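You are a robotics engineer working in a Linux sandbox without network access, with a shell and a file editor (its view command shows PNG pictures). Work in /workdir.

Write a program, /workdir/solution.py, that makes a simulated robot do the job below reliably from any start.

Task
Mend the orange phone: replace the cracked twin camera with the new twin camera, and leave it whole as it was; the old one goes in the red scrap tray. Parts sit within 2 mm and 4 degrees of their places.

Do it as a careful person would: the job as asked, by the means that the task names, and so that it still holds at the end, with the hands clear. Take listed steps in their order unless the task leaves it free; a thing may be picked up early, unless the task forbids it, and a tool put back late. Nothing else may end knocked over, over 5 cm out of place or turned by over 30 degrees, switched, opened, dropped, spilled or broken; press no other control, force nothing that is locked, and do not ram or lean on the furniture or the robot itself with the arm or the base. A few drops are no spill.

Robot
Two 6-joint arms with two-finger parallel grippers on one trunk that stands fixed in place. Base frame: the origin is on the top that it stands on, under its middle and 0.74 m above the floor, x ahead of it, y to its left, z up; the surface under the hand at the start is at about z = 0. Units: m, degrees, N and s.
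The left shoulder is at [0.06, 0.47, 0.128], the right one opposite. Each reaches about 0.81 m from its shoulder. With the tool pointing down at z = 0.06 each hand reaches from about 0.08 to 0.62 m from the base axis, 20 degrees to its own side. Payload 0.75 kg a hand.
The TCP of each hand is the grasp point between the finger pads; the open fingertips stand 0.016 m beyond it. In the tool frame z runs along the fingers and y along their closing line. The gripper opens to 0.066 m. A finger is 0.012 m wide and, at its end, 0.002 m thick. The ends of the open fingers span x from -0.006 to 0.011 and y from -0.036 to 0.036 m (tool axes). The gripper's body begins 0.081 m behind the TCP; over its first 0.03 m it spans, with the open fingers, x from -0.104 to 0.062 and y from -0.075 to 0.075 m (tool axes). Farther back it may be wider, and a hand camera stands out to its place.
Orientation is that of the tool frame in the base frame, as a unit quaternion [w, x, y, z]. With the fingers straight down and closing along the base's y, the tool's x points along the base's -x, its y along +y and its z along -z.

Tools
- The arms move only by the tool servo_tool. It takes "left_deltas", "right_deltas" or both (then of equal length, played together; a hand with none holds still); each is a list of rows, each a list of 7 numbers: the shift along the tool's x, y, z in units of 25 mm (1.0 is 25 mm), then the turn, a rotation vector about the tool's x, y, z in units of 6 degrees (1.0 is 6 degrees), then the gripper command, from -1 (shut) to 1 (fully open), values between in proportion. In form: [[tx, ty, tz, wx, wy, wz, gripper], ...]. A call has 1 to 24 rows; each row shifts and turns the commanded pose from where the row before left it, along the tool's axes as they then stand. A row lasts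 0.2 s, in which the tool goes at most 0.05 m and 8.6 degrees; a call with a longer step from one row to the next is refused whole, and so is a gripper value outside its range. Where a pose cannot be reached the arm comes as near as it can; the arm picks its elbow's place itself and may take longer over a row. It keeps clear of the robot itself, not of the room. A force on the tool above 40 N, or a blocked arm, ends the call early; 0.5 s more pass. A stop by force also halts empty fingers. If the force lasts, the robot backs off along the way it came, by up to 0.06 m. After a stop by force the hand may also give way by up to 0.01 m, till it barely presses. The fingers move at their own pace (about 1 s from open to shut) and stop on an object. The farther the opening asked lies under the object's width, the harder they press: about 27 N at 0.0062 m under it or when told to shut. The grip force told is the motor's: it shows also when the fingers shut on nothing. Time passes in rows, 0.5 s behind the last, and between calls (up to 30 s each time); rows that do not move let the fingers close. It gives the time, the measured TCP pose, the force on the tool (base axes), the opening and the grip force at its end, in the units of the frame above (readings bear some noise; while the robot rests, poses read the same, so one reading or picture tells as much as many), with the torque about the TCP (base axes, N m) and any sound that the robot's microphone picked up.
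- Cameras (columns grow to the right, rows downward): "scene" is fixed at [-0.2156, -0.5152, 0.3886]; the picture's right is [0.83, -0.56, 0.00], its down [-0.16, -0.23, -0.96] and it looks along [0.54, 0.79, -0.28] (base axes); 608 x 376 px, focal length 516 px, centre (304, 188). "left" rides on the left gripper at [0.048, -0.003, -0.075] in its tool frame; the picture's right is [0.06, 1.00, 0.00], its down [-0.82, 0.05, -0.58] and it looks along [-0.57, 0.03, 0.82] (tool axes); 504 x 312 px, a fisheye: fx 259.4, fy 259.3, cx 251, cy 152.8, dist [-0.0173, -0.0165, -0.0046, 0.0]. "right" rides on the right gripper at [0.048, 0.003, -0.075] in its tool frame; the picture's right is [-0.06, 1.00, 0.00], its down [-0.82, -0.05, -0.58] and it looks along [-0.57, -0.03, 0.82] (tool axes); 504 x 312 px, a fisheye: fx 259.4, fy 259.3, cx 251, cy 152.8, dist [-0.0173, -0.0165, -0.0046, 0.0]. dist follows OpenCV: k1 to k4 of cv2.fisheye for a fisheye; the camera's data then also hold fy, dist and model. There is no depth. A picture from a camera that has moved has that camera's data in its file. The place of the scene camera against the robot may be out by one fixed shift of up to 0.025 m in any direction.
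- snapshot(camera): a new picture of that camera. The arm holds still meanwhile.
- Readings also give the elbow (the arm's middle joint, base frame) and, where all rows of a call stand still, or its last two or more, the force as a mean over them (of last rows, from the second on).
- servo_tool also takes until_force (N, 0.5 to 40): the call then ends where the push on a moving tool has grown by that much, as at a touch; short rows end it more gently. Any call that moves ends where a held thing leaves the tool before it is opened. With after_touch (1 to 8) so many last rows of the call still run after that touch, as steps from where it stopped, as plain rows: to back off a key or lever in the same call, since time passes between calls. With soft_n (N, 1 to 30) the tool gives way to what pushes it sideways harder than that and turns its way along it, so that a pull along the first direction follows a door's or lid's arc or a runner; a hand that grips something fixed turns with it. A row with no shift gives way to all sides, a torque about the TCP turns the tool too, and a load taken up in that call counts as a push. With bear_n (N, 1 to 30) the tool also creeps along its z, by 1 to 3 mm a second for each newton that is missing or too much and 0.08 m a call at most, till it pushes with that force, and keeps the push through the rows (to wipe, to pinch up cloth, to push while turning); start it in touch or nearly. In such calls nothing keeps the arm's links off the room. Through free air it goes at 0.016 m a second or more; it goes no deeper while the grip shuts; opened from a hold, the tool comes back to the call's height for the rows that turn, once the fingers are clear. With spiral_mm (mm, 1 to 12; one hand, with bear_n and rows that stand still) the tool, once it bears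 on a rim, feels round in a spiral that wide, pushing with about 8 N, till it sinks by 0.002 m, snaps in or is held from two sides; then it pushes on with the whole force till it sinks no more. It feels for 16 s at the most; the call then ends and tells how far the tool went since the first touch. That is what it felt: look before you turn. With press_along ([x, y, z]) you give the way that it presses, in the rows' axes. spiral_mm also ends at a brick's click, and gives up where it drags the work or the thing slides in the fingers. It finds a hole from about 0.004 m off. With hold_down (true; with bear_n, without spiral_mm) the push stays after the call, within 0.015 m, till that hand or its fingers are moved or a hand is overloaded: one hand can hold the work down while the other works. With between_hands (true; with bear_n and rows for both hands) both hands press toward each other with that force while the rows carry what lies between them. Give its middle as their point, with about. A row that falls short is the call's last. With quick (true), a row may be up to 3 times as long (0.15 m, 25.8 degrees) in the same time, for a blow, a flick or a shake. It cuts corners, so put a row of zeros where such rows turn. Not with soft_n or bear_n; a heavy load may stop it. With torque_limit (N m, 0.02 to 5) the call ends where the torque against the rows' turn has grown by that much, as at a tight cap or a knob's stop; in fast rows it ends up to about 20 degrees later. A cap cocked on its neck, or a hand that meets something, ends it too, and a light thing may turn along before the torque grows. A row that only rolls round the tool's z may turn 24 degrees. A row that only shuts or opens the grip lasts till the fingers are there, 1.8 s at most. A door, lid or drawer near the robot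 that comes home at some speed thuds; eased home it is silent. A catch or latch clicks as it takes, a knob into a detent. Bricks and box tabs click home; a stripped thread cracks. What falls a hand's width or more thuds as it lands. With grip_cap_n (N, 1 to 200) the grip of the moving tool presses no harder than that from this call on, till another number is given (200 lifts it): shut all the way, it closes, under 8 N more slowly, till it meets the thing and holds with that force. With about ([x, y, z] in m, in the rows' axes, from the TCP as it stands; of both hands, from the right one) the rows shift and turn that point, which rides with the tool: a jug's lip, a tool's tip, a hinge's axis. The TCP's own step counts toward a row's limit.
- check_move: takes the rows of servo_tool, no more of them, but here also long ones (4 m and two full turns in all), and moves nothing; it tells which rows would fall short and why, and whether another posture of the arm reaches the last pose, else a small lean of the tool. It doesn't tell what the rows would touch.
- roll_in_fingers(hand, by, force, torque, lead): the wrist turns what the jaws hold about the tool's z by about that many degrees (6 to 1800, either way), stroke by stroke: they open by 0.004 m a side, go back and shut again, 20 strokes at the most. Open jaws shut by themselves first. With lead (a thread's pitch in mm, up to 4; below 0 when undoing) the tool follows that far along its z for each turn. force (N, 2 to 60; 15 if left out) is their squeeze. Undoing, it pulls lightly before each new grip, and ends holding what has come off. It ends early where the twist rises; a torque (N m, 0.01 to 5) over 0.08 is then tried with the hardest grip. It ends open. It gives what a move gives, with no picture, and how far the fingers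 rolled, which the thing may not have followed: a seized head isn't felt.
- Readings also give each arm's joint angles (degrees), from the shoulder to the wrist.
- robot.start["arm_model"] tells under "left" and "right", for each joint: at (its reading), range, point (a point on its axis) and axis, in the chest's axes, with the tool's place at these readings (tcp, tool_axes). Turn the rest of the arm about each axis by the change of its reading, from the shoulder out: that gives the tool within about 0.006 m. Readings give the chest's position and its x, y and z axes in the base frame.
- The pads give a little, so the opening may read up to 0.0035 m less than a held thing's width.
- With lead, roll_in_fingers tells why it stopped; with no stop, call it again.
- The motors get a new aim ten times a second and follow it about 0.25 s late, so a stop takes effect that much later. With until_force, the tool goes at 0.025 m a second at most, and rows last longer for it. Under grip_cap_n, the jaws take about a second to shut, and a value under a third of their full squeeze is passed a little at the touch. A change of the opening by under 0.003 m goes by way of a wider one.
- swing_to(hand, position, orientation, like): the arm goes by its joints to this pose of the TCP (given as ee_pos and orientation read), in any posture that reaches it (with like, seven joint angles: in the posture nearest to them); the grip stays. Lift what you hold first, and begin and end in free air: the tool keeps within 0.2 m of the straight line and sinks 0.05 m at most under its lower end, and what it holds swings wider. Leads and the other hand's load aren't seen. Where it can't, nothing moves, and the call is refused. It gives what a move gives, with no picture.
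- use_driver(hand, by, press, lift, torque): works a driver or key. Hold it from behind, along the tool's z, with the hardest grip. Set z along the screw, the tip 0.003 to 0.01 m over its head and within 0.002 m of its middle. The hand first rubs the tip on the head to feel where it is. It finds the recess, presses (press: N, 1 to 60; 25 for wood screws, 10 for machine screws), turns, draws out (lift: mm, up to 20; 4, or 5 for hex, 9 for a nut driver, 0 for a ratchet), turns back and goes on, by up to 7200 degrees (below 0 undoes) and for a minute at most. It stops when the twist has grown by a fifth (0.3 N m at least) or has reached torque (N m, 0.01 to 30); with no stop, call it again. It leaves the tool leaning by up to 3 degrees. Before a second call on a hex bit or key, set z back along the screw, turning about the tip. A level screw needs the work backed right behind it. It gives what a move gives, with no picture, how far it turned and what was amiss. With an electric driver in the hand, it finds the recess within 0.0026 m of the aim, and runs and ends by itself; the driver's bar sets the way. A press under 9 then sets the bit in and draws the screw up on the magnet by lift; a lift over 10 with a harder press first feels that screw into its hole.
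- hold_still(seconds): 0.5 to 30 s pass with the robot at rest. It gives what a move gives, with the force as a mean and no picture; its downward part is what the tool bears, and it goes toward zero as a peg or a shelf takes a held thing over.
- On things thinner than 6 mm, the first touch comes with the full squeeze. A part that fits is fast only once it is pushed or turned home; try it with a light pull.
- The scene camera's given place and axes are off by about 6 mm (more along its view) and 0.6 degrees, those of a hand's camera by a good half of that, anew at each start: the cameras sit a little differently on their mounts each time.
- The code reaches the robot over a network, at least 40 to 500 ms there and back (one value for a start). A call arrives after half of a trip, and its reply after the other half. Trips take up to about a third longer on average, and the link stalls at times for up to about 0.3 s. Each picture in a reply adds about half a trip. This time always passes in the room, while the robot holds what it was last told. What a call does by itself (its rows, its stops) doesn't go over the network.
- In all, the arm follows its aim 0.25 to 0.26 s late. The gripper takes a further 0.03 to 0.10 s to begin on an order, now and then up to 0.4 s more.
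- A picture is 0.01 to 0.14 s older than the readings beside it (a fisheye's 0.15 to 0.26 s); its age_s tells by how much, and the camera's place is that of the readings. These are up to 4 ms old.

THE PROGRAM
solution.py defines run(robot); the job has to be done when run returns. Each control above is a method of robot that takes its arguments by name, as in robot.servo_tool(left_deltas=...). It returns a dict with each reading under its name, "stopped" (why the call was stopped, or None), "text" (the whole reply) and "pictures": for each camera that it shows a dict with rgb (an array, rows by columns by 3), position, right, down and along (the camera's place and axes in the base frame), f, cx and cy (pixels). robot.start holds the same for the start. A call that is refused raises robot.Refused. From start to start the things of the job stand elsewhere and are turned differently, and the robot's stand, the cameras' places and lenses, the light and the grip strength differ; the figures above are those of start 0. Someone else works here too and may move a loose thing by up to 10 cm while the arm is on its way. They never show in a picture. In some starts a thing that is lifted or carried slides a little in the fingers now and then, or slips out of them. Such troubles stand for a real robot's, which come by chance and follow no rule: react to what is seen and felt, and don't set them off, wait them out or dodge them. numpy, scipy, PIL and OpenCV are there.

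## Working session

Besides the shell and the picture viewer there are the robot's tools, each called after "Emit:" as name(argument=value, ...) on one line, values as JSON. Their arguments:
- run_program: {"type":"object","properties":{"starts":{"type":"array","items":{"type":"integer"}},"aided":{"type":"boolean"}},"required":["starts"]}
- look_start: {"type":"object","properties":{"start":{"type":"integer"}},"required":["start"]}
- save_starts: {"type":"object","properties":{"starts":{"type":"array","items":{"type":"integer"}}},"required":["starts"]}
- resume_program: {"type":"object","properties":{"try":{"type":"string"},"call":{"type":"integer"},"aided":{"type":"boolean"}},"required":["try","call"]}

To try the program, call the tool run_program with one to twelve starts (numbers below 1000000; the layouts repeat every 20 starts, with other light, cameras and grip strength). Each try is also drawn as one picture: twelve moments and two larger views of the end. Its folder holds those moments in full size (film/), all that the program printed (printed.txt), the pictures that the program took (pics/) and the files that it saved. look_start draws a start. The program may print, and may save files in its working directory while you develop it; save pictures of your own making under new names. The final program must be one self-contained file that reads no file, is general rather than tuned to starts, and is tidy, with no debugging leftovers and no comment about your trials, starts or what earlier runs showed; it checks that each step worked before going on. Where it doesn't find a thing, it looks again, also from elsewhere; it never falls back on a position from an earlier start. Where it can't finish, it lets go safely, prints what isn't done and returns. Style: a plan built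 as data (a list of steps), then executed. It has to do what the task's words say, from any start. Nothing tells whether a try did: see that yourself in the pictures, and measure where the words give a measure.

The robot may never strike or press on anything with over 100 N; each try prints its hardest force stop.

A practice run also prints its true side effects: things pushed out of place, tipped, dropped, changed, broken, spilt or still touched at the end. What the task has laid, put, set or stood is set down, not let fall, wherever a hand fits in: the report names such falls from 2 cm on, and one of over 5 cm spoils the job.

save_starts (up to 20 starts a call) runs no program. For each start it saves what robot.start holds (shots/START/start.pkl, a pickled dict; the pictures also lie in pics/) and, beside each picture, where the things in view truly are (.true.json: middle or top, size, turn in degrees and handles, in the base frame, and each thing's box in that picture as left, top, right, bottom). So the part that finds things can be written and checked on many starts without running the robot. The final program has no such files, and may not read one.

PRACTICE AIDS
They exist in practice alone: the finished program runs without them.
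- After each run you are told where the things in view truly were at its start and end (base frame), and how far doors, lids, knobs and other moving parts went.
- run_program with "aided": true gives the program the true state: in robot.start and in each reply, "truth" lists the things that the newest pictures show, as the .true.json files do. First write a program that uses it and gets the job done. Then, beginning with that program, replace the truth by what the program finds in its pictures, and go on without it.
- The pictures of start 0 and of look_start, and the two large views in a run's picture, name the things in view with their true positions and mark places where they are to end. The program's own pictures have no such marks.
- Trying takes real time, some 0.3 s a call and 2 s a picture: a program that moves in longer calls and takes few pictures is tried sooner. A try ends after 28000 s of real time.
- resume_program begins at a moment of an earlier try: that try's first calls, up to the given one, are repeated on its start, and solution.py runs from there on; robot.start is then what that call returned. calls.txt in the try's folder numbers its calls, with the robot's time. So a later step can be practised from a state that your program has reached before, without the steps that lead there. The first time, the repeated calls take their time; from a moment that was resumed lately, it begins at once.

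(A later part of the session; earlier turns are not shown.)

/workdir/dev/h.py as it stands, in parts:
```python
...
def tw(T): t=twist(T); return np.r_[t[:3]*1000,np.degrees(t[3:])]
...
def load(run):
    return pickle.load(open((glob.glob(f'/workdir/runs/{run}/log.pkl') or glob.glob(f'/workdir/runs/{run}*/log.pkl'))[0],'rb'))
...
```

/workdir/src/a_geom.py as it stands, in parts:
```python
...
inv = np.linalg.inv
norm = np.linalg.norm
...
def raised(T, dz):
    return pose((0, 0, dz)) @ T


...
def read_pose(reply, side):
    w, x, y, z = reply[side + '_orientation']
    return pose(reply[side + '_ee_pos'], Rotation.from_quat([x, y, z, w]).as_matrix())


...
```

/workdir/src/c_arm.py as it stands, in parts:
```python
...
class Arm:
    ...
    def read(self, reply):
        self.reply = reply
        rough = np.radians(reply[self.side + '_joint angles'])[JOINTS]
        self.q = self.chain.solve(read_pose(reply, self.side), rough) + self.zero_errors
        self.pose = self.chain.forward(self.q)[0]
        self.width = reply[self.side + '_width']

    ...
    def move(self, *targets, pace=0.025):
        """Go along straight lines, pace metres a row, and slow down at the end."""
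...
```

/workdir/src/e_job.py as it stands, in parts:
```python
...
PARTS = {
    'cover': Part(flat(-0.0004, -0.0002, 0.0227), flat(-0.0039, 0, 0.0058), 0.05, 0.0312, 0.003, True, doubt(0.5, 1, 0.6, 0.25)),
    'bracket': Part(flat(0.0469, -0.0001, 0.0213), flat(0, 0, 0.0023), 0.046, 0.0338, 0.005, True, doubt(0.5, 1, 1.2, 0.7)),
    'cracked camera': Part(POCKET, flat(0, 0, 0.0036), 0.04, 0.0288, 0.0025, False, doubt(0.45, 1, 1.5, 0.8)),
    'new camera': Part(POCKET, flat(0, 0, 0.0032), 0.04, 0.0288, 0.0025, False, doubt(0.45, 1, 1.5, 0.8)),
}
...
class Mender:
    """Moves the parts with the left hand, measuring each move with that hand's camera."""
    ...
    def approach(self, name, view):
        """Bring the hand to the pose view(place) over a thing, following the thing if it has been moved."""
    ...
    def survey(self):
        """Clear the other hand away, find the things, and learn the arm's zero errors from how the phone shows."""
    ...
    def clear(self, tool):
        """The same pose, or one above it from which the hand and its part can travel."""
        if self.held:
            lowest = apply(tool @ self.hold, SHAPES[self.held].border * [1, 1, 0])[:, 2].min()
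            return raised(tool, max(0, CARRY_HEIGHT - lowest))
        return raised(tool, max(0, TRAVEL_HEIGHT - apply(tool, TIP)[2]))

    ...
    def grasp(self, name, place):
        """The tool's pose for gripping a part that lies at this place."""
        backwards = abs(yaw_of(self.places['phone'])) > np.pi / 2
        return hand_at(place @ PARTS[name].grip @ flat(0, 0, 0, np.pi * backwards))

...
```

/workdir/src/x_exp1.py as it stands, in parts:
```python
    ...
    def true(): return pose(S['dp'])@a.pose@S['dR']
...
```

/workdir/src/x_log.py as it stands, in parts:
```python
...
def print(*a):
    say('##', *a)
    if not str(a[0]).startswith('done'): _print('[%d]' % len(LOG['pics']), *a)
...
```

```bash
cd /workdir; cat runs/013_start16/trace.txt | cut -c1-200 | sed -n '120,300p'
```

```text
32 seat.measure t=199 tips [412.81 107.55  36.42] w 39.7 Fz -7.9
    truth new twin camera [397, 100, 22] -90.0 0
    fit phone 0.99/183 [-0.5  -0.27  1.32 -0.76  0.14 -0.09] 
    fit new camera 0.80/70 [-0.25  0.07  0.07  0.01 -0.01 -0.01] home [-0.25  0.07  0.07  0.01 -0.01 -0.01]
## done: put the new camera in
33 seat.pick.approach t=204 tips [222.63  96.82  52.23] w 45.8 Fz -0.3
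    fit bracket 0.99/145 [ 0.25 -0.21  0.23 -0.01  0.09  0.05] 
  settle True 0
34 seat.pick.measure t=208 tips [221.95  94.68  11.97] w 45.8 Fz 4.9
    fit bracket 0.99/120 [ 0.72  0.65 -0.19  0.07 -0.21  0.04] 
  settle True 6
35 seat.pick.measure t=219 tips [222.26  95.83   3.06] w 45.8 Fz -0.2
    fit bracket 1.00/117 [ 0.26 -0.02  0.   -0.11 -0.02 -0.03] 
36 seat.pick t=223 tips [223.19  93.48  10.67] w 33.7 Fz -5.6
    truth camera bracket [208, 92, 11] -90.0 1
    fit bracket 1.00/113 [-0.06  0.02  0.29  0.2  -0.14  0.26] 
37 seat.approach t=230 tips [410.36 104.27  39.06] w 33.7 Fz -2.2
    truth camera bracket [395, 98, 39] -90.0 1
    fit bracket 1.00/113 [-0.13  0.01  0.09  0.04  0.21  0.05] home [-2.49 -1.71 14.99 -0.17  0.56  0.02]
    fit phone 1.00/141 [-0.01 -0.09  1.43 -0.52  0.14  0.08] 
38 seat.line_up.measure t=232 tips [411.72 105.51  33.99] w 33.7 Fz 4.5
    truth camera bracket [396, 99, 33] -90.0 0
    fit bracket 1.00/113 [ 0.04 -0.02  0.05 -0.07 -0.32 -0.04] home [-1.01 -0.3   9.88 -0.15  0.   -0.14]
    fit phone 1.00/139 [ 0.22  0.12  1.59 -0.64  0.14  0.04] 
  settle True 2
39 seat.line_up.measure t=236 tips [413.83 105.49  30.97] w 33.7 Fz 0.0
    truth camera bracket [398, 99, 31] -90.0 0
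    fit bracket 1.00/113 [ 0.03  0.02 -0.03  0.22  0.08  0.01] home [ 0.93 -0.59  6.66  0.27 -0.38 -0.08]
    fit phone 1.00/123 [-0.11  0.15  1.54 -0.66  0.18 -0.  ] 
40 seat.press_home.measure t=240 tips [414.29 104.92  27.73] w 33.7 Fz 8.9
    truth new twin camera [397, 100, 22] -90.0 2
    truth camera bracket [398, 99, 27] -90.0 0
    fit bracket 1.00/113 [ 0.01  0.01  0.   -0.02  0.04  0.08] home [ 1.47 -1.3   3.5   0.39 -0.26 -0.01]
    fit phone 1.00/121 [ 0.2  -0.12  1.62 -0.68  0.17 -0.01] 
41 seat.press_home.measure t=243 tips [414.71 104.48  27.74] w 33.7 Fz 6.8
    truth new twin camera [397, 99, 22] -91.0 2
    truth camera bracket [399, 98, 27] -90.0 0
    fit bracket 1.00/113 [ 0.01  0.01 -0.03  0.02  0.03 -0.  ] home [ 1.68 -1.62  3.41  0.3  -0.33 -0.01]
    fit phone 1.00/120 [-0.01  0.01  1.65 -0.67  0.15 -0.01] 
42 seat.line_up.measure t=247 tips [413.18 104.99  33.14] w 33.7 Fz -3.6
    truth new twin camera [397, 100, 22] -90.0 0
    truth camera bracket [397, 99, 33] -90.0 0
    fit bracket 0.99/112 [-0.03 -0.01  0.02  0.02 -0.13 -0.03] home [ 0.15 -1.13  8.77 -0.23 -0.3  -0.24]
    fit phone 1.00/136 [-0.2  -0.04  1.38 -0.7   0.19 -0.06] 
  settle True 5
43 seat.line_up.measure t=255 tips [413.42 104.86  30.58] w 33.7 Fz -2.9
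    truth camera bracket [398, 99, 30] -90.0 0
    fit bracket 1.00/113 [-0.01  0.01 -0.02 -0.    0.25  0.07] home [ 0.55 -1.15  6.49  0.03  0.14  0.12]
    fit phone 0.99/123 [ 0.09 -0.18  1.5  -0.73  0.18  0.11] 
  !! seat.press_home.dip {'heard': 'snap'} heard: snap
44 seat.press_home.measure t=259 tips [413.03 106.1   24.3 ] w 33.7 Fz 7.3
    truth camera bracket [397, 100, 24] -90.0 1
    fit bracket 1.00/112 [ 0.14  0.01 -0.08 -0.08 -0.39  0.07] home [0.28 0.3  0.03 0.57 0.08 0.05]
    fit phone 0.94/122 [ 0.19  0.32  1.65 -0.79  0.11  0.  ] 
45 seat.measure t=263 tips [413.36 108.55  37.76] w 45.8 Fz -8.3
    truth camera bracket [397, 100, 24] -90.0 0
    fit phone 0.99/137 [-0.13 -0.31  1.29 -0.73  0.16 -0.13] 
    fit bracket 0.99/121 [ 0.07  0.03 -0.17  0.11 -0.24 -0.01] home [ 0.07  0.03 -0.17  0.11 -0.24 -0.01]
## done: put the bracket back
46 seat.pick.approach t=268 tips [399.8  261.67  53.4 ] w 49.7 Fz -1.5
    truth orange phone cover [417, 229, 9] -88.0 0
    fit cover 0.00/0 [-0.02  0.02 -0.01  0.01  0.01  0.01] 
    search cover ('1.00/173', array([432.98, 235.98,   2.72,  -0.71,   0.02,   5.24]))
47 seat.pick.approach t=272 tips [428.64 234.96  51.73] w 49.7 Fz -1.5
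    fit cover 1.00/176 [-1.65 -0.22 -1.51 -0.34 -0.14 -0.04] 
  settle True 0
48 seat.pick.measure t=275 tips [428.7  235.39  24.59] w 49.7 Fz 5.4
    fit cover 1.00/163 [0.8  0.22 0.64 0.02 0.06 0.1 ] 
  settle True 6
49 seat.pick.measure t=286 tips [428.74 235.45   7.25] w 49.7 Fz -0.1
    fit cover 1.00/159 [ 0.46  0.45 -0.12 -0.1   0.03  0.02] 
50 seat.pick t=291 tips [429.69 234.44  13.47] w 31.2 Fz -6.4
    truth orange phone cover [418, 228, 16] -88.0 1
    fit cover 0.99/125 [-0.47 -0.59  0.58 -0.43  0.1   0.02] 
51 seat.approach t=297 tips [361.69 104.61  41.89] w 31.2 Fz -1.9
    truth orange phone cover [349, 99, 44] -90.0 0
    fit cover 0.98/123 [-0.27 -0.06  0.36  0.02  0.15  0.07] home [-0.71  1.16 13.15  0.31  0.02 -0.02]
    fit phone 1.00/80 [ 0.    1.46  1.45 -0.41  0.04  0.24] 
52 seat.line_up.measure t=300 tips [362.93 104.91  35.8 ] w 31.2 Fz 4.4
    truth orange phone cover [350, 100, 38] -90.0 1
    fit cover 1.00/125 [ 0.02  0.11 -0.03  0.1  -0.01 -0.12] home [ 0.65  0.33  6.87  0.41 -0.1  -0.42]
    fit phone 1.00/78 [ 0.13 -0.52  1.41 -0.42  0.1  -0.04] 
  settle True 2
53 seat.line_up.measure t=303 tips [363.12 103.55  34.81] w 31.2 Fz -3.7
    truth orange phone cover [351, 99, 37] -90.0 1
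    fit cover 1.00/125 [ 0.09 -0.05 -0.11 -0.1  -0.04  0.04] home [ 0.72 -0.6   5.81 -0.16 -0.29  0.09]
    fit phone 1.00/77 [-0.15  0.13  1.33 -0.48  0.15 -0.04] 
54 seat.press_home.measure t=307 tips [363.25 103.73  30.33] w 31.2 Fz 8.3
    truth orange phone cover [351, 99, 33] -90.0 1
    fit cover 0.99/125 [ 0.05  0.01 -0.14  0.11  0.31  0.01] home [ 1.03 -0.49  1.26  0.34  0.19  0.25]
    fit phone 0.98/65 [ 0.13  0.    1.47 -0.52  0.04  0.04] 
55 seat.press_home.measure t=310 tips [363.12 103.84  30.11] w 31.2 Fz 11.8
    fit cover 1.00/126 [-0.07 -0.02  0.08 -0.15 -0.01  0.01] home [ 0.75 -0.4   0.97  0.24  0.41  0.33]
    fit phone 0.98/65 [-0.17  0.1   1.43 -0.49  0.13  0.02] 
56 seat.press_home.measure t=313 tips [363.12 103.73  29.91] w 30.9 Fz 11.4
    truth orange phone cover [350, 99, 32] -90.0 0
    fit cover 1.00/124 [-0.02 -0.08  0.12 -0.3  -0.11  0.01] home [ 0.85 -0.68  0.93 -0.1   0.21  0.45]
    fit phone 0.99/66 [ 0.39 -0.02  1.44 -0.55  0.12  0.02] 
57 seat.line_up.measure t=318 tips [363.8  103.9   37.17] w 30.9 Fz -4.6
    truth orange phone cover [351, 99, 40] -90.0 0
    fit cover 1.00/123 [-0.15 -0.11  0.27 -0.13  0.04  0.04] home [ 1.   -0.75  8.47 -0.26  0.14  0.18]
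    fit phone 1.00/79 [-0.42 -0.09  1.33 -0.47  0.23 -0.06] 
  settle True 9
58 seat.line_up.measure t=332 tips [363.11 104.31  32.8 ] w 30.9 Fz -0.3
    truth orange phone cover [351, 99, 36] -90.0 0
    fit cover 1.00/123 [ 0.13  0.05 -0.14  0.04 -0.04 -0.07] home [ 0.81 -0.11  4.06 -0.28  0.23 -0.21]
    fit phone 1.00/77 [ 0.05  0.03  1.42 -0.56  0.09  0.14] 
  settle True 1
59 seat.line_up.measure t=334 tips [362.58 103.8   32.98] w 30.9 Fz -1.8
    truth orange phone cover [350, 99, 36] -90.0 0
    fit cover 1.00/123 [ 0.01  0.01  0.01 -0.03  0.01  0.  ] home [ 0.29 -0.64  4.14 -0.23  0.49 -0.11]
    fit phone 1.00/77 [ 0.11  0.14  1.43 -0.36  0.14 -0.03] 
  !! seat.press_home.dip {'heard': 'snap'} heard: snap
60 seat.press_home.measure t=337 tips [362.59 105.05  28.49] w 30.9 Fz 7.9
    truth orange phone cover [350, 100, 31] -90.0 0
    fit cover 0.99/123 [ 0.16 -0.16  0.23 -0.37 -0.83 -0.02] home [ 0.37  0.46 -0.14 -0.32 -0.06 -0.23]
    fit phone 0.98/65 [ 0.02  0.22  1.42 -0.72  0.1  -0.1 ] 
61 seat.measure t=342 tips [361.56 106.39  51.26] w 50.2 Fz -8.0
    fit phone 0.94/119 [-0.42 -0.83  1.29 -0.73  0.29  0.  ] 
    fit cover 1.00/165 [ 0.24  0.17 -0.06 -0.18 -0.06 -0.12] home [ 0.24  0.17 -0.06 -0.18 -0.06 -0.12]
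## done: put the cover back
## done: clear the hand away
zero errors [ 0.    0.61 -1.21 -3.56 -1.59  1.39]
```

```bash
cd /workdir; cat dev/sum.py; cat > dev/slide.py <<'E'
exec(open('/workdir/dev/h.py').read())
# in-hand changes from the first hold, per carry
for run in sys.argv[1:]:
  for d in sorted(glob.glob(f'runs/{run}_*'),key=lambda s:int(s.split('start')[1])):
    try: L=pickle.load(open(d+'/log.pkl','rb'))
    except Exception as e: continue
    out=[]
    for f in L['fits']:
        e=L['pics'][f['pic']]
        if e['held']==f['name'] and f['share']>.4:
            c=tw(inv(f['prior'])@f['place'])
            if np.abs(c[:3]).max()>(0.45 if 'camera' in f['name'] else 0.9) or np.abs(c[3:]).max()>1.5: out.append((f['pic'],f['name'],e['tag'],'%.2f'%f['share'],c))
    print(d)
    for o in out: print('   ',*o)
E
python3 dev/slide.py 012 013; grep -c "search" runs/01[23]*/trace.txt | head -30
```

```text
# summary of runs: python3 dev/sum.py 013
import sys,glob,re,pickle,numpy as np
for d in sorted(glob.glob(f'/workdir/runs/{sys.argv[1]}_start*'),key=lambda d:int(d.split('start')[-1])):
    try: T=open(d+'/trace.txt').read().split('\n')
    except FileNotFoundError: print(d,'no trace'); continue
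    st=' '.join(l.split()[2]+('' if l.split()[1]=='True' else '!') for l in T if l.startswith('  settle'))
    snd=''.join(('p' if 'heard: pop' in l else 's' if 'heard: snap' in l else '?') for l in T if l.startswith('  !!'))
    sh={}
    for l in T:
        m=re.match(r'    fit (\D+) (\d\.\d\d)/',l)
        if m: sh[m[1]]=min(sh.get(m[1],1),float(m[2]))
    print(d.split('start')[-1],snd,'|',st,'|',' '.join('%s %.2f'%(k[:3],v) for k,v in sh.items()))
    for l in T:
        if l.startswith('  !!') and 'heard: pop' not in l and 'heard: snap' not in l: print('    ',l[:260])
runs/012_start1
    20 cracked camera scrap.pick 0.57 [ 0.8  -0.    0.   -0.01 -0.    0.03]
runs/012_start2
    20 cracked camera scrap.pick 0.71 [ 0.98  0.   -0.   -0.    0.01  0.01]
runs/012_start3
    20 cracked camera scrap.pick 0.61 [ 0.81  0.    0.   -0.01  0.    0.02]
runs/012_start4
runs/012_start5
    20 cracked camera scrap.pick 0.65 [ 0.85  0.01 -0.   -0.01  0.01  0.02]
runs/012_start6
    20 cracked camera scrap.pick 0.70 [ 0.69 -0.   -0.01  0.01  0.02 -0.01]
runs/012_start7
runs/012_start8
    15 bracket lay_aside.pick 1.00 [ 0.47 -0.94  0.18  0.1   0.08  0.07]
    20 cracked camera scrap.pick 0.72 [ 0.7   0.01  0.   -0.03  0.    0.06]
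runs/012_start9
    20 cracked camera scrap.pick 0.67 [ 0.73 -0.    0.   -0.03 -0.    0.05]
    37 bracket seat.approach 0.81 [ 0.13 -0.04  1.63  0.19 -6.21  0.04]
    38 bracket seat.approach 0.97 [-0.35  0.05 -1.64  0.13  5.88 -0.04]
    39 bracket seat.approach 0.83 [ 0.19 -0.    1.71 -0.01 -6.21  0.08]
    40 bracket seat.approach 0.97 [-0.39 -0.   -1.61 -0.11  6.31 -0.07]
    41 bracket seat.approach 0.91 [ 0.17  0.01  0.97  0.22 -3.82  0.12]
    42 bracket seat.measure 0.97 [-0.23 -0.02 -0.93 -0.45  4.   -0.15]
    54 bracket seat.approach 0.77 [ 0.16  0.06  2.11  0.39 -8.23  0.08]
    55 bracket seat.approach 1.00 [-0.5  -0.13 -1.97 -0.55  7.97 -0.09]
    56 bracket seat.approach 0.77 [ 0.22  0.12  2.04  0.34 -8.08  0.04]
    57 bracket seat.approach 0.99 [-0.45 -0.07 -2.22  0.15  7.75  0.03]
    58 bracket seat.approach 0.81 [ 0.2   0.04  2.   -0.41 -7.38 -0.06]
    63 bracket seat.approach 0.73 [-0.04 -0.1   2.87  0.21 -8.94  0.11]
    64 bracket seat.approach 0.97 [-0.51  0.07 -2.61 -0.28  8.79 -0.08]
    65 bracket seat.approach 0.81 [ 0.17 -0.04  1.63 -0.22 -6.03 -0.05]
    66 bracket seat.approach 0.99 [-0.31  0.07 -1.66  0.27  5.87  0.04]
    67 bracket seat.approach 0.87 [ 0.18  0.03  1.25  0.31 -4.99  0.16]
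    68 bracket seat.measure 1.00 [-0.28 -0.02 -1.27 -0.14  5.14 -0.07]
runs/012_start10
runs/012_start11
    20 cracked camera scrap.pick 0.64 [ 0.76  0.   -0.   -0.    0.01  0.01]
runs/012_start12
    20 cracked camera scrap.pick 0.71 [ 0.93 -0.   -0.    0.02  0.01 -0.04]
runs/013_start13
    21 cracked camera scrap.pick 0.66 [ 0.79 -0.   -0.    0.02  0.01 -0.05]
runs/013_start14
    21 cracked camera scrap.pick 0.78 [ 1.04  0.01 -0.    0.01  0.01 -0.02]
runs/013_start15
    20 cracked camera scrap.pick 0.67 [ 0.73  0.   -0.01  0.    0.01 -0.01]
    45 cover seat.pick 1.00 [-0.12 -0.23  0.95  0.2   0.04 -0.02]
runs/013_start16
    21 cracked camera scrap.pick 0.63 [ 1.17  0.   -0.    0.01  0.01 -0.02]
runs/013_start17
    20 cracked camera scrap.pick 0.74 [ 0.83 -0.   -0.    0.02  0.   -0.03]
    44 cover seat.pick 1.00 [-0.29  0.02  1.02 -0.81  0.19  0.11]
runs/013_start18
    17 bracket lay_aside.pick 0.98 [ 0.79  1.02  0.14  0.52 -0.14 -0.08]
    23 cracked camera scrap.pick 0.74 [ 0.85  0.01 -0.01  0.01  0.01 -0.01]
    31 new camera seat.approach 0.59 [-0.99 -0.   -0.   -0.    0.    0.01]
runs/013_start19
runs/013_start27
    20 cracked camera scrap.pick 0.74 [ 0.56  0.   -0.   -0.01  0.    0.03]
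    36 bracket seat.approach 0.96 [-0.11  0.02 -3.05  0.29  0.41  0.15]
runs/012_start1/trace.txt:20
runs/012_start10/trace.txt:15
runs/012_start11/trace.txt:15
runs/012_start12/trace.txt:17
runs/012_start2/trace.txt:17
runs/012_start3/trace.txt:20
runs/012_start4/trace.txt:19
runs/012_start5/trace.txt:35
runs/012_start6/trace.txt:22
runs/012_start7/trace.txt:15
runs/012_start8/trace.txt:17
runs/012_start9/trace.txt:15
runs/013_start13/trace.txt:16
runs/013_start14/trace.txt:15
runs/013_start15/trace.txt:16
runs/013_start16/trace.txt:17
runs/013_start17/trace.txt:15
runs/013_start18/trace.txt:17
runs/013_start19/trace.txt:15
runs/013_start27/trace.txt:15
```

```bash
cd /workdir; grep -n -B1 -E "fit phone 0\.[0-7]" runs/013*/trace.txt | cut -c1-170 | head -40; grep -n -A28 "^35 " runs/013_start27/trace.txt | cut -c1-170; python3 - <<'E'
import json,glob
for s in range(20):
    f=glob.glob(f'/workdir/shots/{s}/pics/*scene*.true.json')
    if not f: continue
    T=json.load(open(f[0]))
    T=T if isinstance(T,list) else T.get('things',T)
    print(s,[(t['name'][:14],t.get('yaw')) for t in T if any(k in t['name'] for k in ('camera','orange','tray'))])
E
```

```text
runs/013_start13/trace.txt-23-6 lay_aside.pick.approach t=27 tips [346.54  98.92  57.55] w 50.0 Fz -0.7
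runs/013_start13/trace.txt:24:    fit phone 0.67/129 [-0.97 -0.3   1.2  -0.23 -0.14 -0.24] 
--
runs/013_start15/trace.txt-23-6 lay_aside.pick.approach t=28 tips [343.59  98.63  57.43] w 50.1 Fz -0.8
runs/013_start15/trace.txt:24:    fit phone 0.68/123 [ 0.16 -0.29  1.03 -0.42  0.21 -0.16] 
--
runs/013_start16/trace.txt-23-6 lay_aside.pick.approach t=34 tips [362.59 105.37  56.66] w 49.8 Fz -0.5
runs/013_start16/trace.txt:24:    fit phone 0.61/126 [-1.93  1.82  1.42 -0.62  0.4   0.25] 
130:35 seat.pick t=150 tips [113.11 190.16  11.07] w 34.0 Fz -5.6
131-    truth camera bracket [115, 197, 11] -90.0 2
132-    fit bracket 1.00/112 [-0.03 -0.36  0.35  0.25 -0.15  0.36] 
133-36 seat.approach t=155 tips [293.82  90.18  41.46] w 34.0 Fz -1.3
134-    truth camera bracket [296, 98, 38] -90.0 0
135-    fit bracket 0.96/110 [-0.11  0.02 -3.05  0.29  0.41  0.15] home [-0.55 -1.52 14.64  0.07  0.27 -0.24]
136-    fit phone 0.99/124 [ 0.27  0.1   0.57 -0.08  0.07 -0.07] 
137-37 seat.line_up.measure t=157 tips [294.13  91.62  35.34] w 34.0 Fz 4.6
138-    truth camera bracket [297, 100, 32] -90.0 0
139-    fit bracket 1.00/114 [ 0.06  0.01  0.08  0.06 -0.6   0.  ] home [-0.48 -0.07  8.36  0.1  -0.51  0.12]
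140-    fit phone 1.00/119 [-0.45 -0.08  0.42 -0.24  0.05  0.09] 
141-  settle True 2
142-38 seat.line_up.measure t=159 tips [294.6   90.24  33.87] w 34.0 Fz -1.5
143-    truth camera bracket [297, 99, 31] -90.0 0
144-    fit bracket 1.00/114 [-0.03  0.01  0.02  0.1   0.34 -0.01] home [ 0.45 -1.52  7.03  0.02 -0.27  0.04]
145-    fit phone 1.00/120 [ 0.11 -0.13  0.54 -0.27 -0.01 -0.07] 
146-  !! seat.press_home.dip {'heard': 'snap'} heard: snap
147-39 seat.press_home.measure t=162 tips [293.75  91.06  26.75] w 34.0 Fz 3.9
148-    truth camera bracket [297, 100, 24] -90.0 0
149-    fit bracket 0.99/111 [ 0.2  -0.01  0.59  0.1  -1.03  0.01] home [-0.35 -0.46  0.33  0.98 -0.68  0.24]
150-    fit phone 1.00/111 [-0.17  0.28  0.48  0.06  0.11  0.13] 
151-40 seat.measure t=165 tips [293.19  90.36  39.01] w 46.1 Fz -7.9
152-    fit phone 0.99/126 [-0.08 -0.3   0.32 -0.07  0.09 -0.02] 
153-    fit bracket 1.00/123 [ 0.08  0.04 -0.15  0.15 -0.22  0.11] home [ 0.08  0.04 -0.15  0.15 -0.22  0.11]
154-## done: put the bracket back
155-41 seat.pick.approach t=169 tips [315.63 239.32  53.81] w 49.9 Fz -1.8
156-    fit cover 1.00/177 [-0.11  0.47 -0.16  0.13  0.13 -0.07] 
157-  settle True 0
158-42 seat.pick.measure t=172 tips [316.49 240.6   22.92] w 49.9 Fz 5.5
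0 [('new twin camer', -65.0), ('orange phone c', -90.0), ('cracked twin c', -90.0), ('red scrap tray', -90.0), ('camera leaflet', -89.0), ('camera rest', -65.0)]
1 [('new twin camer', -86.0), ('orange phone c', -90.0), ('red scrap tray', -90.0), ('camera rest', -86.0), ('camera leaflet', -93.0)]
2 [('new twin camer', -118.0), ('orange phone c', -90.0), ('cracked twin c', -90.0), ('red scrap tray', -90.0), ('camera leaflet', -97.0), ('camera rest', -118.0)]
3 [('new twin camer', -54.0), ('orange phone c', -90.0), ('cracked twin c', -90.0), ('red scrap tray', -90.0), ('camera rest', -54.0), ('camera leaflet', -92.0)]
4 [('new twin camer', -72.0), ('orange phone c', -90.0), ('cracked twin c', -90.0), ('red scrap tray', -90.0), ('camera leaflet', -84.0), ('camera rest', -72.0)]
5 [('new twin camer', -71.0), ('orange phone c', -90.0), ('cracked twin c', -90.0), ('red scrap tray', -90.0), ('camera rest', -71.0), ('camera leaflet', -83.0)]
6 [('new twin camer', -77.0), ('orange phone c', -90.0), ('cracked twin c', -90.0), ('camera rest', -77.0), ('camera leaflet', -90.0), ('red scrap tray', -90.0)]
7 [('new twin camer', -109.0), ('camera bracket', -90.0), ('orange phone c', -90.0), ('cracked twin c', -90.0), ('red scrap tray', -90.0), ('camera leaflet', -92.0), ('camera rest', -109.0)]
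8 [('new twin camer', -115.0), ('orange phone c', -90.0), ('cracked twin c', -90.0), ('red scrap tray', -90.0), ('camera rest', -115.0), ('camera leaflet', -86.0)]
9 [('new twin camer', -81.0), ('orange phone c', -90.0), ('cracked twin c', -90.0), ('red scrap tray', -90.0), ('camera leaflet', -89.0), ('camera rest', -81.0)]
10 [('new twin camer', -121.0), ('orange phone c', -90.0), ('cracked twin c', -90.0), ('camera leaflet', -78.0), ('camera rest', -121.0)]
11 [('new twin camer', -64.0), ('orange phone c', -90.0), ('cracked twin c', -90.0), ('red scrap tray', -90.0), ('camera rest', -64.0), ('camera leaflet', -82.0)]
12 [('new twin camer', -92.0), ('camera bracket', -90.0), ('orange phone c', -90.0), ('cracked twin c', -90.0), ('camera leaflet', -88.0), ('red scrap tray', -90.0), ('camera rest', -92.0)]
13 [('new twin camer', -91.0), ('orange phone c', -90.0), ('cracked twin c', -90.0), ('red scrap tray', -90.0), ('camera rest', -91.0), ('camera leaflet', -86.0)]
14 [('new twin camer', -123.0), ('orange phone c', -90.0), ('cracked twin c', -90.0), ('camera rest', -123.0), ('red scrap tray', -90.0), ('camera leaflet', -87.0)]
15 [('new twin camer', -54.0), ('orange phone c', -90.0), ('cracked twin c', -90.0), ('red scrap tray', -90.0), ('camera rest', -54.0), ('camera leaflet', -97.0)]
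16 [('new twin camer', -72.0), ('orange phone c', -90.0), ('cracked twin c', -90.0), ('red scrap tray', -90.0), ('camera rest', -72.0), ('camera leaflet', -92.0)]
17 [('new twin camer', -83.0), ('orange phone c', -90.0), ('cracked twin c', -90.0), ('camera rest', -83.0), ('camera leaflet', -100.0), ('red scrap tray', -90.0)]
18 [('new twin camer', -112.0), ('orange phone c', -90.0), ('cracked twin c', -90.0), ('camera rest', -112.0), ('red scrap tray', -90.0), ('camera leaflet', -82.0)]
19 [('new twin camer', -113.0), ('orange phone c', -90.0), ('cracked twin c', -90.0), ('red scrap tray', -90.0), ('camera rest', -113.0), ('camera leaflet', -87.0)]
```

```bash
cd /workdir; cat dev/v.py; sed -n 1,40p runs/013_start16/trace.txt | cut -c1-170; python3 dev/v.py 2 1.6 013/16:6,7 013/18:50,32
```

```text
# python3 dev/v.py cols scale [x0,y0,x1,y1] RUN:idx ...   pictures with the logged fits
from h import *
cols,sc=int(sys.argv[1]),float(sys.argv[2]); crop=None; ims=[]; C={}
for a in sys.argv[3:]:
    if ':' not in a: crop=list(map(int,a.split(','))); continue
    run,idx=a.split(':'); run=run.replace('/','_start'); L=C.setdefault(run,None) or load(run); C[run]=L
    for i in map(int,idx.split(',')):
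        P=pic(L['pics'][i]); items=[]
        for f in {f['name']:f for f in L['fits'] if f['pic']==i}.values():
            items.append((SUNK_CAMERA if f['sunk'] else SHAPES[f['name']],f['place'],[(SHAPES[p],f['places'][p]) for p in PARTS if p in f['places'] and f['name']=='phone']))
        ims.append(draw(P,items,sc,crop,text='%s:%d'%(run.split('start')[-1],i)))
sheet(ims,cols)
0 survey t=7 tips [369.98 169.55 198.82] w 66.2 Fz -8.7
    search phone ('0.91/181', array([336.19,  94.88,   8.93,  -2.27,   2.93,   0.58]))
1 survey t=11 tips [259.53 200.31 200.19] w 66.2 Fz 4.5
    search phone ('0.80/120', array([334.86,  89.66,  -3.44,   0.81,   0.5 ,   1.57]))
2 survey t=14 tips [149.73 170.16 198.79] w 66.2 Fz 5.6
    search phone ('0.83/147', array([344.26,  97.93, -26.04,   0.59,   3.67,   1.44]))
3 survey.calibrate t=19 tips [307.86  46.49 118.78] w 66.2 Fz -5.9
    search phone ('0.98/214', array([340.31, 103.19,   0.96,  -1.05,   4.29,   0.71]))
4 survey.calibrate t=22 tips [347.13 135.75  69.69] w 66.2 Fz -0.4
    search phone ('0.99/172', array([345.8 , 100.1 ,   6.46,  -2.09,   4.01,   2.06]))
    search tray ('1.00/94', array([333.47, -52.29,   3.99,  -0.74,  -0.09,   2.3 ]))
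    search tray None
    search tray None
    search tray ('1.00/64', array([ 329.56,  -51.58,    0.86,   -0.36,   -0.77, -177.53]))
    search tray None
    search rest None
    search rest ('1.00/120', array([265.3 , 215.  ,   2.35,  -0.52,  -0.51,  20.15]))
    search rest ('1.00/120', array([262.02, 217.34,   1.76,  -0.36,   2.06,  20.3 ]))
    search rest ('1.00/120', array([260.41, 217.06,  -0.47,  -1.16,  -0.1 ,  20.01]))
    search rest ('1.00/45', array([263.78, 215.63,  -0.87,  -0.3 ,   0.39,  20.38]))
## done: find the things
5 lay_aside.choose_spot t=30 tips [386.74 262.71 119.06] w 66.2 Fz -3.6
6 lay_aside.pick.approach t=34 tips [362.59 105.37  56.66] w 49.8 Fz -0.5
    fit phone 0.61/126 [-1.93  1.82  1.42 -0.62  0.4   0.25] 
    search phone ('0.99/126', array([365.29, 104.7 ,   1.44,  -0.65,   0.37,   2.8 ]))
    fit cover 1.00/165 [ 0.29  0.19 -0.06 -0.27 -0.09 -0.06] home [ 0.29  0.19 -0.06 -0.27 -0.09 -0.06]
  settle True 2
7 lay_aside.pick.measure t=40 tips [361.83 104.5   47.52] w 49.8 Fz -2.7
    fit phone 0.86/106 [ 0.49 -0.39  1.32 -0.57  0.39  0.1 ] 
    fit cover 1.00/164 [ 0.09  0.22 -0.02 -0.33 -0.11 -0.1 ] home [ 0.09  0.22 -0.02 -0.33 -0.11 -0.1 ]
  settle True 1
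8 lay_aside.pick.measure t=44 tips [362.18 104.45  29.58] w 49.8 Fz 0.0
    fit phone 0.98/99 [ 0.07  0.37  1.29 -0.69  0.25 -0.06] 
    fit cover 1.00/159 [ 0.58  0.14 -0.11 -0.06 -0.05 -0.02] home [ 0.58  0.14 -0.11 -0.06 -0.05 -0.02]
  !! lay_aside.pick.grip.rest {'heard': 'pop'} heard: pop
9 lay_aside.pick t=49 tips [362.32 104.4   33.23] w 31.0 Fz -7.3
    truth orange phone cover [351, 100, 35] -90.0 0
    fit cover 1.00/126 [ 0.52  0.1   0.41 -0.1  -0.04 -0.09] home [ 0.9  -0.41  3.84 -0.51 -0.2  -0.21]
10 lay_aside.approach t=66 tips [400.33 262.94  51.83] w 49.9 Fz -9.0
    truth orange phone cover [389, 258, 9] -90.0 0
```

View /workdir/dev/a.png

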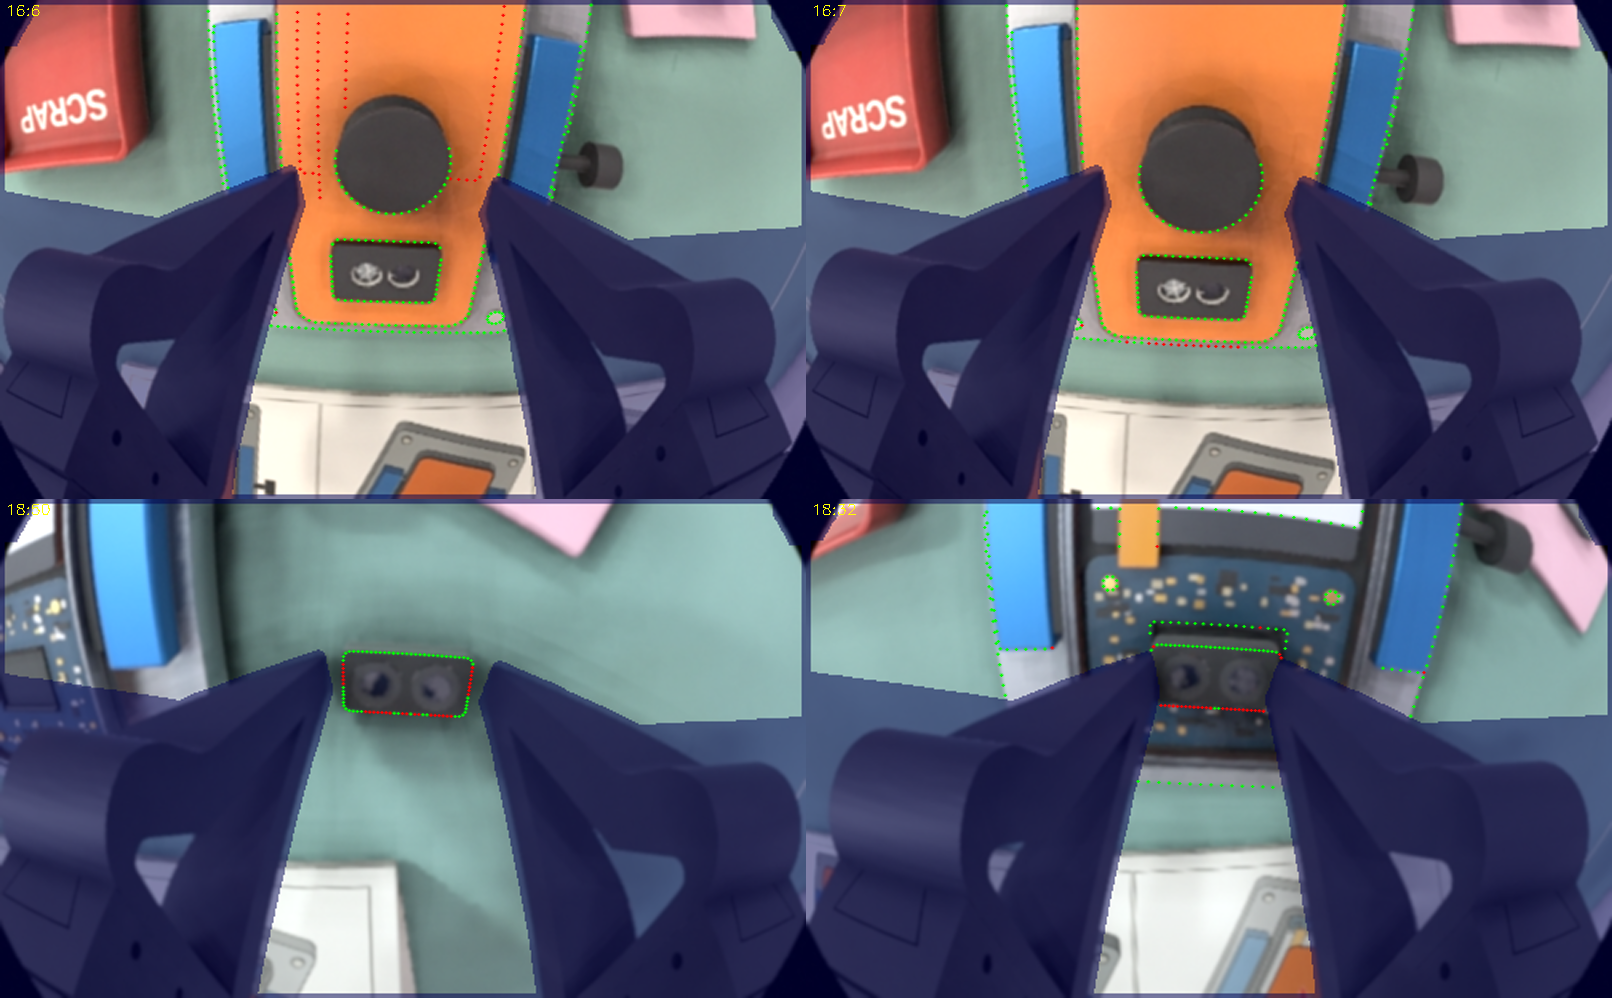

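```bash
cd /workdir; cat > dev/moved.py <<'E'
exec(open('/workdir/dev/h.py').read())
# things whose true place changed while not in the hand
for run in sys.argv[1:]:
  for d in sorted(glob.glob(f'runs/{run}_*'),key=lambda s:int(s.split('start')[1])):
    try: L=pickle.load(open(d+'/log.pkl','rb'))
    except Exception as e: continue
    last={}; heldsince={}
    for t in L['start'].get('truth',[]): last[t['name']]=(np.array(t.get('centre',t.get('top'))),t['yaw'],-1)
    out=[]
    for i,e in enumerate(L['pics']):
        if e['held']: heldsince[e['held']]=i
        for t in e['truth']:
            p=np.array(t.get('centre',t.get('top')))
            key={'orange phone cover':'cover','camera bracket':'bracket','new twin camera':'new camera','cracked twin camera':'cracked camera'}.get(t['name'])
            if t['name'] in last:
                q,yaw,j=last[t['name']]
                if norm(p-q)>0.006 and heldsince.get(key,-5)<j: out.append((t['name'],j,i,q*1000,p*1000,yaw,t['yaw']))
            last[t['name']]=(p,t['yaw'],i)
    for o in out: print(d,*o)
E
python3 dev/moved.py 011 012 013; grep -h -B3 -A0 "^[0-9]* seat.measure" runs/01[23]*/trace.txt | grep "fit new camera" | cut -c1-140
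```

```text
runs/013_start16 orange phone cover 45 46 [389. 258.   9.] [417. 229.   9.] -90.0 -88.0
runs/013_start18 camera bracket 30 60 [208. 117.   3.] [126.  90.   3.] -90.0 -96.0
    fit new camera 0.84/47 [-0.06  0.   -0.   -0.02 -0.    0.03] home [-1.43  1.84 17.55  0.12  0.36 -0.  ]
    fit new camera 0.55/31 [ 0.05 -0.    0.   -0.01 -0.    0.03] home [-1.52  0.68  5.9   0.04  0.25 -0.08]
    fit new camera 0.61/34 [ 0.02 -0.   -0.   -0.01  0.    0.02] home [ 0.4  -0.85  4.35 -0.62 -0.3  -0.15]
    fit new camera 0.43/24 [ 0.02  0.   -0.   -0.    0.    0.01] home [ 0.39 -0.32 -0.04 -0.43 -0.04  0.03]
    fit new camera 0.89/51 [-0.08 -0.    0.    0.   -0.01 -0.01] home [-2.74 -1.95 18.35 -0.22  0.5  -0.1 ]
    fit new camera 0.65/37 [ 0.05  0.    0.    0.    0.   -0.01] home [ 0.99 -0.03  7.33 -0.18  0.2  -0.02]
    fit new camera 0.67/38 [ 0.02  0.    0.   -0.   -0.01  0.  ] home [ 0.25 -0.51  3.77 -0.2   0.38  0.02]
    fit new camera 0.47/27 [ 0.02  0.   -0.   -0.    0.   -0.  ] home [ 0.06 -0.06  0.02  0.34  0.67  0.06]
    fit new camera 0.54/32 [-0.01  0.   -0.   -0.    0.    0.  ] home [ 0.64 -0.59  1.    0.65  0.47 -0.04]
    fit new camera 0.52/31 [ 0.06  0.01 -0.   -0.01  0.    0.01] home [ 0.12 -0.34  0.51  0.71  0.04  0.01]
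    fit new camera 0.47/27 [-0.  0. -0.  0.  0. -0.] home [0.02 0.35 0.68 0.38 0.7  0.01]
    fit new camera 0.54/31 [ 0.01  0.   -0.    0.    0.01 -0.01] home [ 0.47  0.62  0.09  0.49  0.57 -0.11]
    fit new camera 0.55/32 [ 0.    0.   -0.   -0.01  0.    0.03] home [ 0.22  0.5  -0.06  0.11  0.18  0.08]
    fit new camera 0.00/19 [ 0.12 -0.   -0.   -0.    0.    0.  ] home [0.11 0.45 0.29 0.35 0.68 0.12]
    fit new camera 0.53/31 [-0.02  0.   -0.    0.01  0.   -0.02] home [ 0.68 -0.29 -0.31  0.11  0.22 -0.11]
    fit new camera 0.57/32 [ 0.06  0.   -0.    0.01  0.   -0.02] home [ 0.88  0.3   0.2   0.5  -0.01  0.14]
```

```bash
cd /workdir; grep -rh "measured" runs/*/printed.txt runs/*/trace.txt | cut -c1-400 | sort | uniq -c | sort -rn | head; grep -rn "measured" old dev src --include=*.py | cut -c1-200 | head; python3 - <<'E'
import pickle
L=pickle.load(open('/workdir/runs/013_start18/log.pkl','rb'))
print(L['start']['text'][:1500]); print([k for k in L['start']])
m=L['start']['arm_model']['left']
import numpy as np
for k in m: print(k,np.round(m[k],3).tolist())
E
```

```text
old/src1/c_arm.py:95:            if self.reply['stopped'] or 'measured' in self.reply['text']:
src/c_arm.py:97:            if self.reply['stopped'] or 'measured' in self.reply['text']:
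time_s: 0.0
left_ee_pos: [0.2923, 0.3398, 0.2654]
left_orientation: [-0.004, 0.001, 1.0, 0.003]
left_wrist_force: [-0.5, -0.5, 0.4]
left_torque: [-0.05, 0.0, 0.02]
left_width: 0.066
left_finger_force: 0.0
left_joint angles: [29.3, -16.9, 0.0, 100.6, -0.1, 96.8, 29.2]
left_elbow: [0.0353, 0.485, 0.4324]
right_ee_pos: [0.3957, -0.4695, 0.2043]
right_orientation: [-0.006, 0.002, 1.0, 0.0]
right_wrist_force: [0.4, 0.1, -0.1]
right_torque: [0.01, -0.04, 0.0]
right_width: 0.066
right_finger_force: 0.0
right_joint angles: [0.0, -3.8, 0.0, 99.1, 0.1, 85.5, 0.2]
right_elbow: [0.099, -0.4702, 0.4303]
chest position: [-0.0001, 0.0001, 0.1281]
chest axes: [[1.0, 0.0, 0.0], [0.0, 1.0, 0.0], [0.0, 0.0, 1.0]]
['stopped', 'text', 'time_s', 'left_ee_pos', 'left_orientation', 'left_wrist_force', 'left_torque', 'left_width', 'left_finger_force', 'left_joint angles', 'left_elbow', 'right_ee_pos', 'right_orientation', 'right_wrist_force', 'right_torque', 'right_width', 'right_finger_force', 'right_joint angles', 'right_elbow', 'chest position', 'chest axes', 'truth', 'pictures', 'arm_model']
at [29.31, -16.9, 0.0, 100.63, -0.06, 96.77, 29.19]
range [[-175.0, 175.0], [-104.0, 70.0], [0.0, 0.0], [2.0, 178.0], [-175.0, 175.0], [-105.0, 126.0], [-175.0, 175.0]]
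point [[0.06, 0.47, -0.048], [0.06, 0.47, 0.0], [0.06, 0.47, 0.0], [0.034, 0.485, 0.304], [0.207, 0.388, 0.326], [0.294, 0.339, 0.337], [0.293, 0.339, 0.232]]
axis [[0.0, 0.0, -1.0], [0.49, 0.872, 0.0], [0.0, 0.0, 0.0], [0.49, 0.872, 0.0], [-0.867, 0.487, -0.109], [0.489, 0.872, 0.001], [0.007, -0.005, 1.0]]Traceback (most recent call last):
  File "<stdin>", line 6, in <module>
    return _wrapfunc(a, 'round', decimals=decimals, out=out)
    return _wrapit(obj, method, *args, **kwds)
    result = getattr(arr, method)(*args, **kwds)
numpy._core._exceptions._UFuncOutputCastingError: Cannot cast ufunc 'multiply' output from dtype('float64') to dtype('bool') with casting rule 'same_kind'
```

```bash
cd /workdir; cat dev/mk.sh; cat > src/x_exp4.py <<'E'

np.set_printoptions(precision=1, suppress=True, linewidth=200)
def run(robot):
    m = Mender(robot); arm = m.arm
    def show(tag, r, aim=None):
        text = r['text']; text = text.split('time_s')[0] + ' ... ' + text.split(']]')[-1].strip()
        print(tag, '| stopped:', r.get('stopped'), '|', text[:600], '| pos', np.array(r.get('left_ee_pos', [0])) * 1000, 'w', r.get('left_width'), [k for k in r if not k.startswith(('left', 'right', 'chest'))])
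    def rows(d, n, g, **k):
        R = read_pose(arm.reply, 'left')[:3, :3]
        r = robot.servo_tool(left_deltas=[list(R.T @ np.array(d) / 0.025) + [0, 0, 0, g]] * n, **k); arm.read(r); return r
    m.survey()
    show('check', robot.check_move(left_deltas=[[0, 0, 0, 0, 0, 0, 1]]))
    name = 'cover'; part = PARTS[name]; arm.opening = part.opening
    m.approach(name, lambda place: m.clear(raised(m.grasp(name, place), 0.03)))
    arm.move(raised(m.grasp(name, m.places[name]), 0.006), pace=0.004)
    print('aim', arm.aim[:3, 3] * 1000, 'pos', arm.reply['left_ee_pos'])
    show('shut', rows((0, 0, 0), 3, -1, grip_cap_n=1))
    show('pull', rows((0, 0, 0.008), 12, -1))
    show('still', rows((0, 0, 0), 3, -1))
    show('up 30', rows((0, 0, 0.006), 5, 1, grip_cap_n=200))
    show('far', rows((0.03, 0, 0), 12, 1))
    show('still', rows((0, 0, 0), 3, 1))
    show('back 150', rows((-0.03, 0, 0), 5, 1))
    show('back 150', rows((-0.03, 0, 0), 5, 1))
    show('check', robot.check_move(left_deltas=[[-14, 0, 0, 0, 0, 0, 1]]))
    show('aside', rows((-0.015, 0.015, 0), 10, 1))
    show('down', rows((0, 0, -0.01), 20, 1))
    show('still', rows((0, 0, 0), 3, 1))
    show('up 50', rows((0, 0, 0.01), 5, 1))
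    show('up 50', rows((0, 0, 0.01), 5, 1))
E
dev/mk.sh a_geom b_see c_arm d_shapes e_job x_exp4
```

```text
#!/bin/sh
cd /workdir; out=solution.py; : > $out
for f in "$@"; do cat src/$f.py >> $out; done
python3 -c "import ast;ast.parse(open('solution.py').read())" && wc -l $out
1078 solution.py
```

Emit:
run_program(starts=[0], aided=true)

```text
start 0: the program ran to its end; ended at 56 s after 29 calls; force stops 1, the hardest at 56 N; side effects: none; picture: runs/014_start0/film.png
truly, at the start (base frame, m): new twin camera middle [0.19, 0.245, 0.019], turned -65.0 degrees; orange phone cover middle [0.35, 0.1, 0.031], turned -90.0 degrees; cracked twin camera middle [0.397, 0.1, 0.022], turned -90.0 degrees; scrap top [0.31, -0.055, 0.004], turned -90.0 degrees; red scrap tray middle [0.31, -0.055, 0.011], turned -90.0 degrees; camera leaflet middle [0.576, 0.083, 0.133], turned -89.0 degrees; camera rest middle [0.19, 0.245, 0.008], turned -65.0 degrees; front shell middle [0.395, -0.288, 0.019], turned -90.0 degrees; rubber keypad middle [0.27, -0.288, 0.017], turned -90.0 degrees; front parts board middle [0.35, -0.335, 0.008], turned -90.0 degrees; logic board middle [0.395, -0.382, 0.017], turned -90.0 degrees; small display middle [0.27, -0.382, 0.017], turned -90.0 degrees
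truly, at the end (base frame, m): new twin camera middle [0.19, 0.245, 0.019], turned -65.0 degrees; camera bracket middle [0.397, 0.1, 0.024], turned -90.0 degrees; orange phone cover middle [0.352, 0.101, 0.034], turned -86.0 degrees; cracked twin camera middle [0.397, 0.1, 0.022], turned -90.0 degrees; scrap top [0.31, -0.055, 0.004], turned -90.0 degrees; camera rest middle [0.19, 0.245, 0.008], turned -65.0 degrees; small display middle [0.27, -0.382, 0.017], turned -90.0 degrees; rubber keypad middle [0.27, -0.288, 0.017], turned -90.0 degrees; front parts board middle [0.35, -0.335, 0.008], turned -90.0 degrees; logic board middle [0.395, -0.382, 0.017], turned -90.0 degrees; front shell middle [0.395, -0.288, 0.019], turned -90.0 degrees; slim battery middle [0.27, -0.647, 0.018], turned -90.0 degrees; red scrap tray middle [0.31, -0.055, 0.011], turned -90.0 degrees; keypad phone leaflet middle [0.609, -0.52, 0.133], turned -90.0 degrees; rear parts board middle [0.35, -0.705, 0.008], turned -90.0 degrees
ped', 'text', 'time_s', 'truth', 'pictures']
still | stopped: None |  ...  | pos [468.1 100.6 172.7] w 0.0657 ['stopped', 'text', 'time_s', 'truth', 'pictures']
back 150 | stopped: None |  ...  | pos [319.2 102.2 160.2] w 0.0657 ['stopped', 'text', 'time_s', 'truth', 'pictures']
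back 150 | stopped: None |  ...  | pos [169.2 101.  160.2] w 0.0657 ['stopped', 'text', 'time_s', 'truth', 'pictures']
check | stopped: None | left hand would fall short: row 1 (row 1: the arm is stretched; short by 0.053 m and 0.0 degrees; no clear posture reaches the last pose from here; it does with the tool turned by [-22.0, -20.0, 0.0] degrees about the base axes) ... left hand would fall short: row 1 (row 1: the arm is stretched; short by 0.053 m and 0.0 degrees; no clear posture reaches the last pose from here; it does with the tool turned by [-22.0, -20.0, 0.0] degrees about the base axes) | pos [0] w None ['stopped', 'text', 'truth', 'pictures']
aside | stopped: stopped in row 10 (left hand): the arm was blocked (upper arm on something outside); the commanded pose is now the measured one |  ... stops so far: 1
stopped in row 10 (left hand): the arm was blocked (upper arm on something outside); the commanded pose is now the measured one | pos [ 25.2 244.6 162. ] w 0.0657 ['stopped', 'text', 'time_s', 'the left upper arm leant on something, up to 29 N', 'stops so far', 'stopped in row 10 (left hand)', 'truth', 'pictures']
down | stopped: stopped in row 18 (left hand): the force on the tool passed its limit at 56 N (the readings are from after the stop); the commanded pose is now the measured one |  ... stops so far: 2, the hardest at 56 N
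stopped in row 18 (left hand): the force on the tool passed its limit at 56 N (the readings are from after the stop); the commanded pose is now the measured one | pos [ 24.3 238.2  14.9] w 0.0656 ['stopped', 'text', 'time_s', 'the left upper arm leant on something, up to 5 N', 'stops so far', 'stopped in row 18 (left hand)', 'truth', 'pictures']
still | stopped: None |  ... stops so far: 2, the hardest at 56 N | pos [ 24.4 238.2  15. ] w 0.0657 ['stopped', 'text', 'time_s', 'stops so far', 'truth', 'pictures']
up 50 | stopped: None |  ... stops so far: 2, the hardest at 56 N | pos [ 25.1 242.1  57.9] w 0.0657 ['stopped', 'text', 'time_s', 'stops so far', 'truth', 'pictures']
up 50 | stopped: None |  ... stops so far: 2, the hardest at 56 N | pos [ 25.  241.6 107.3] w 0.0657 ['stopped', 'text', 'time_s', 'stops so far', 'truth', 'pictures']
```

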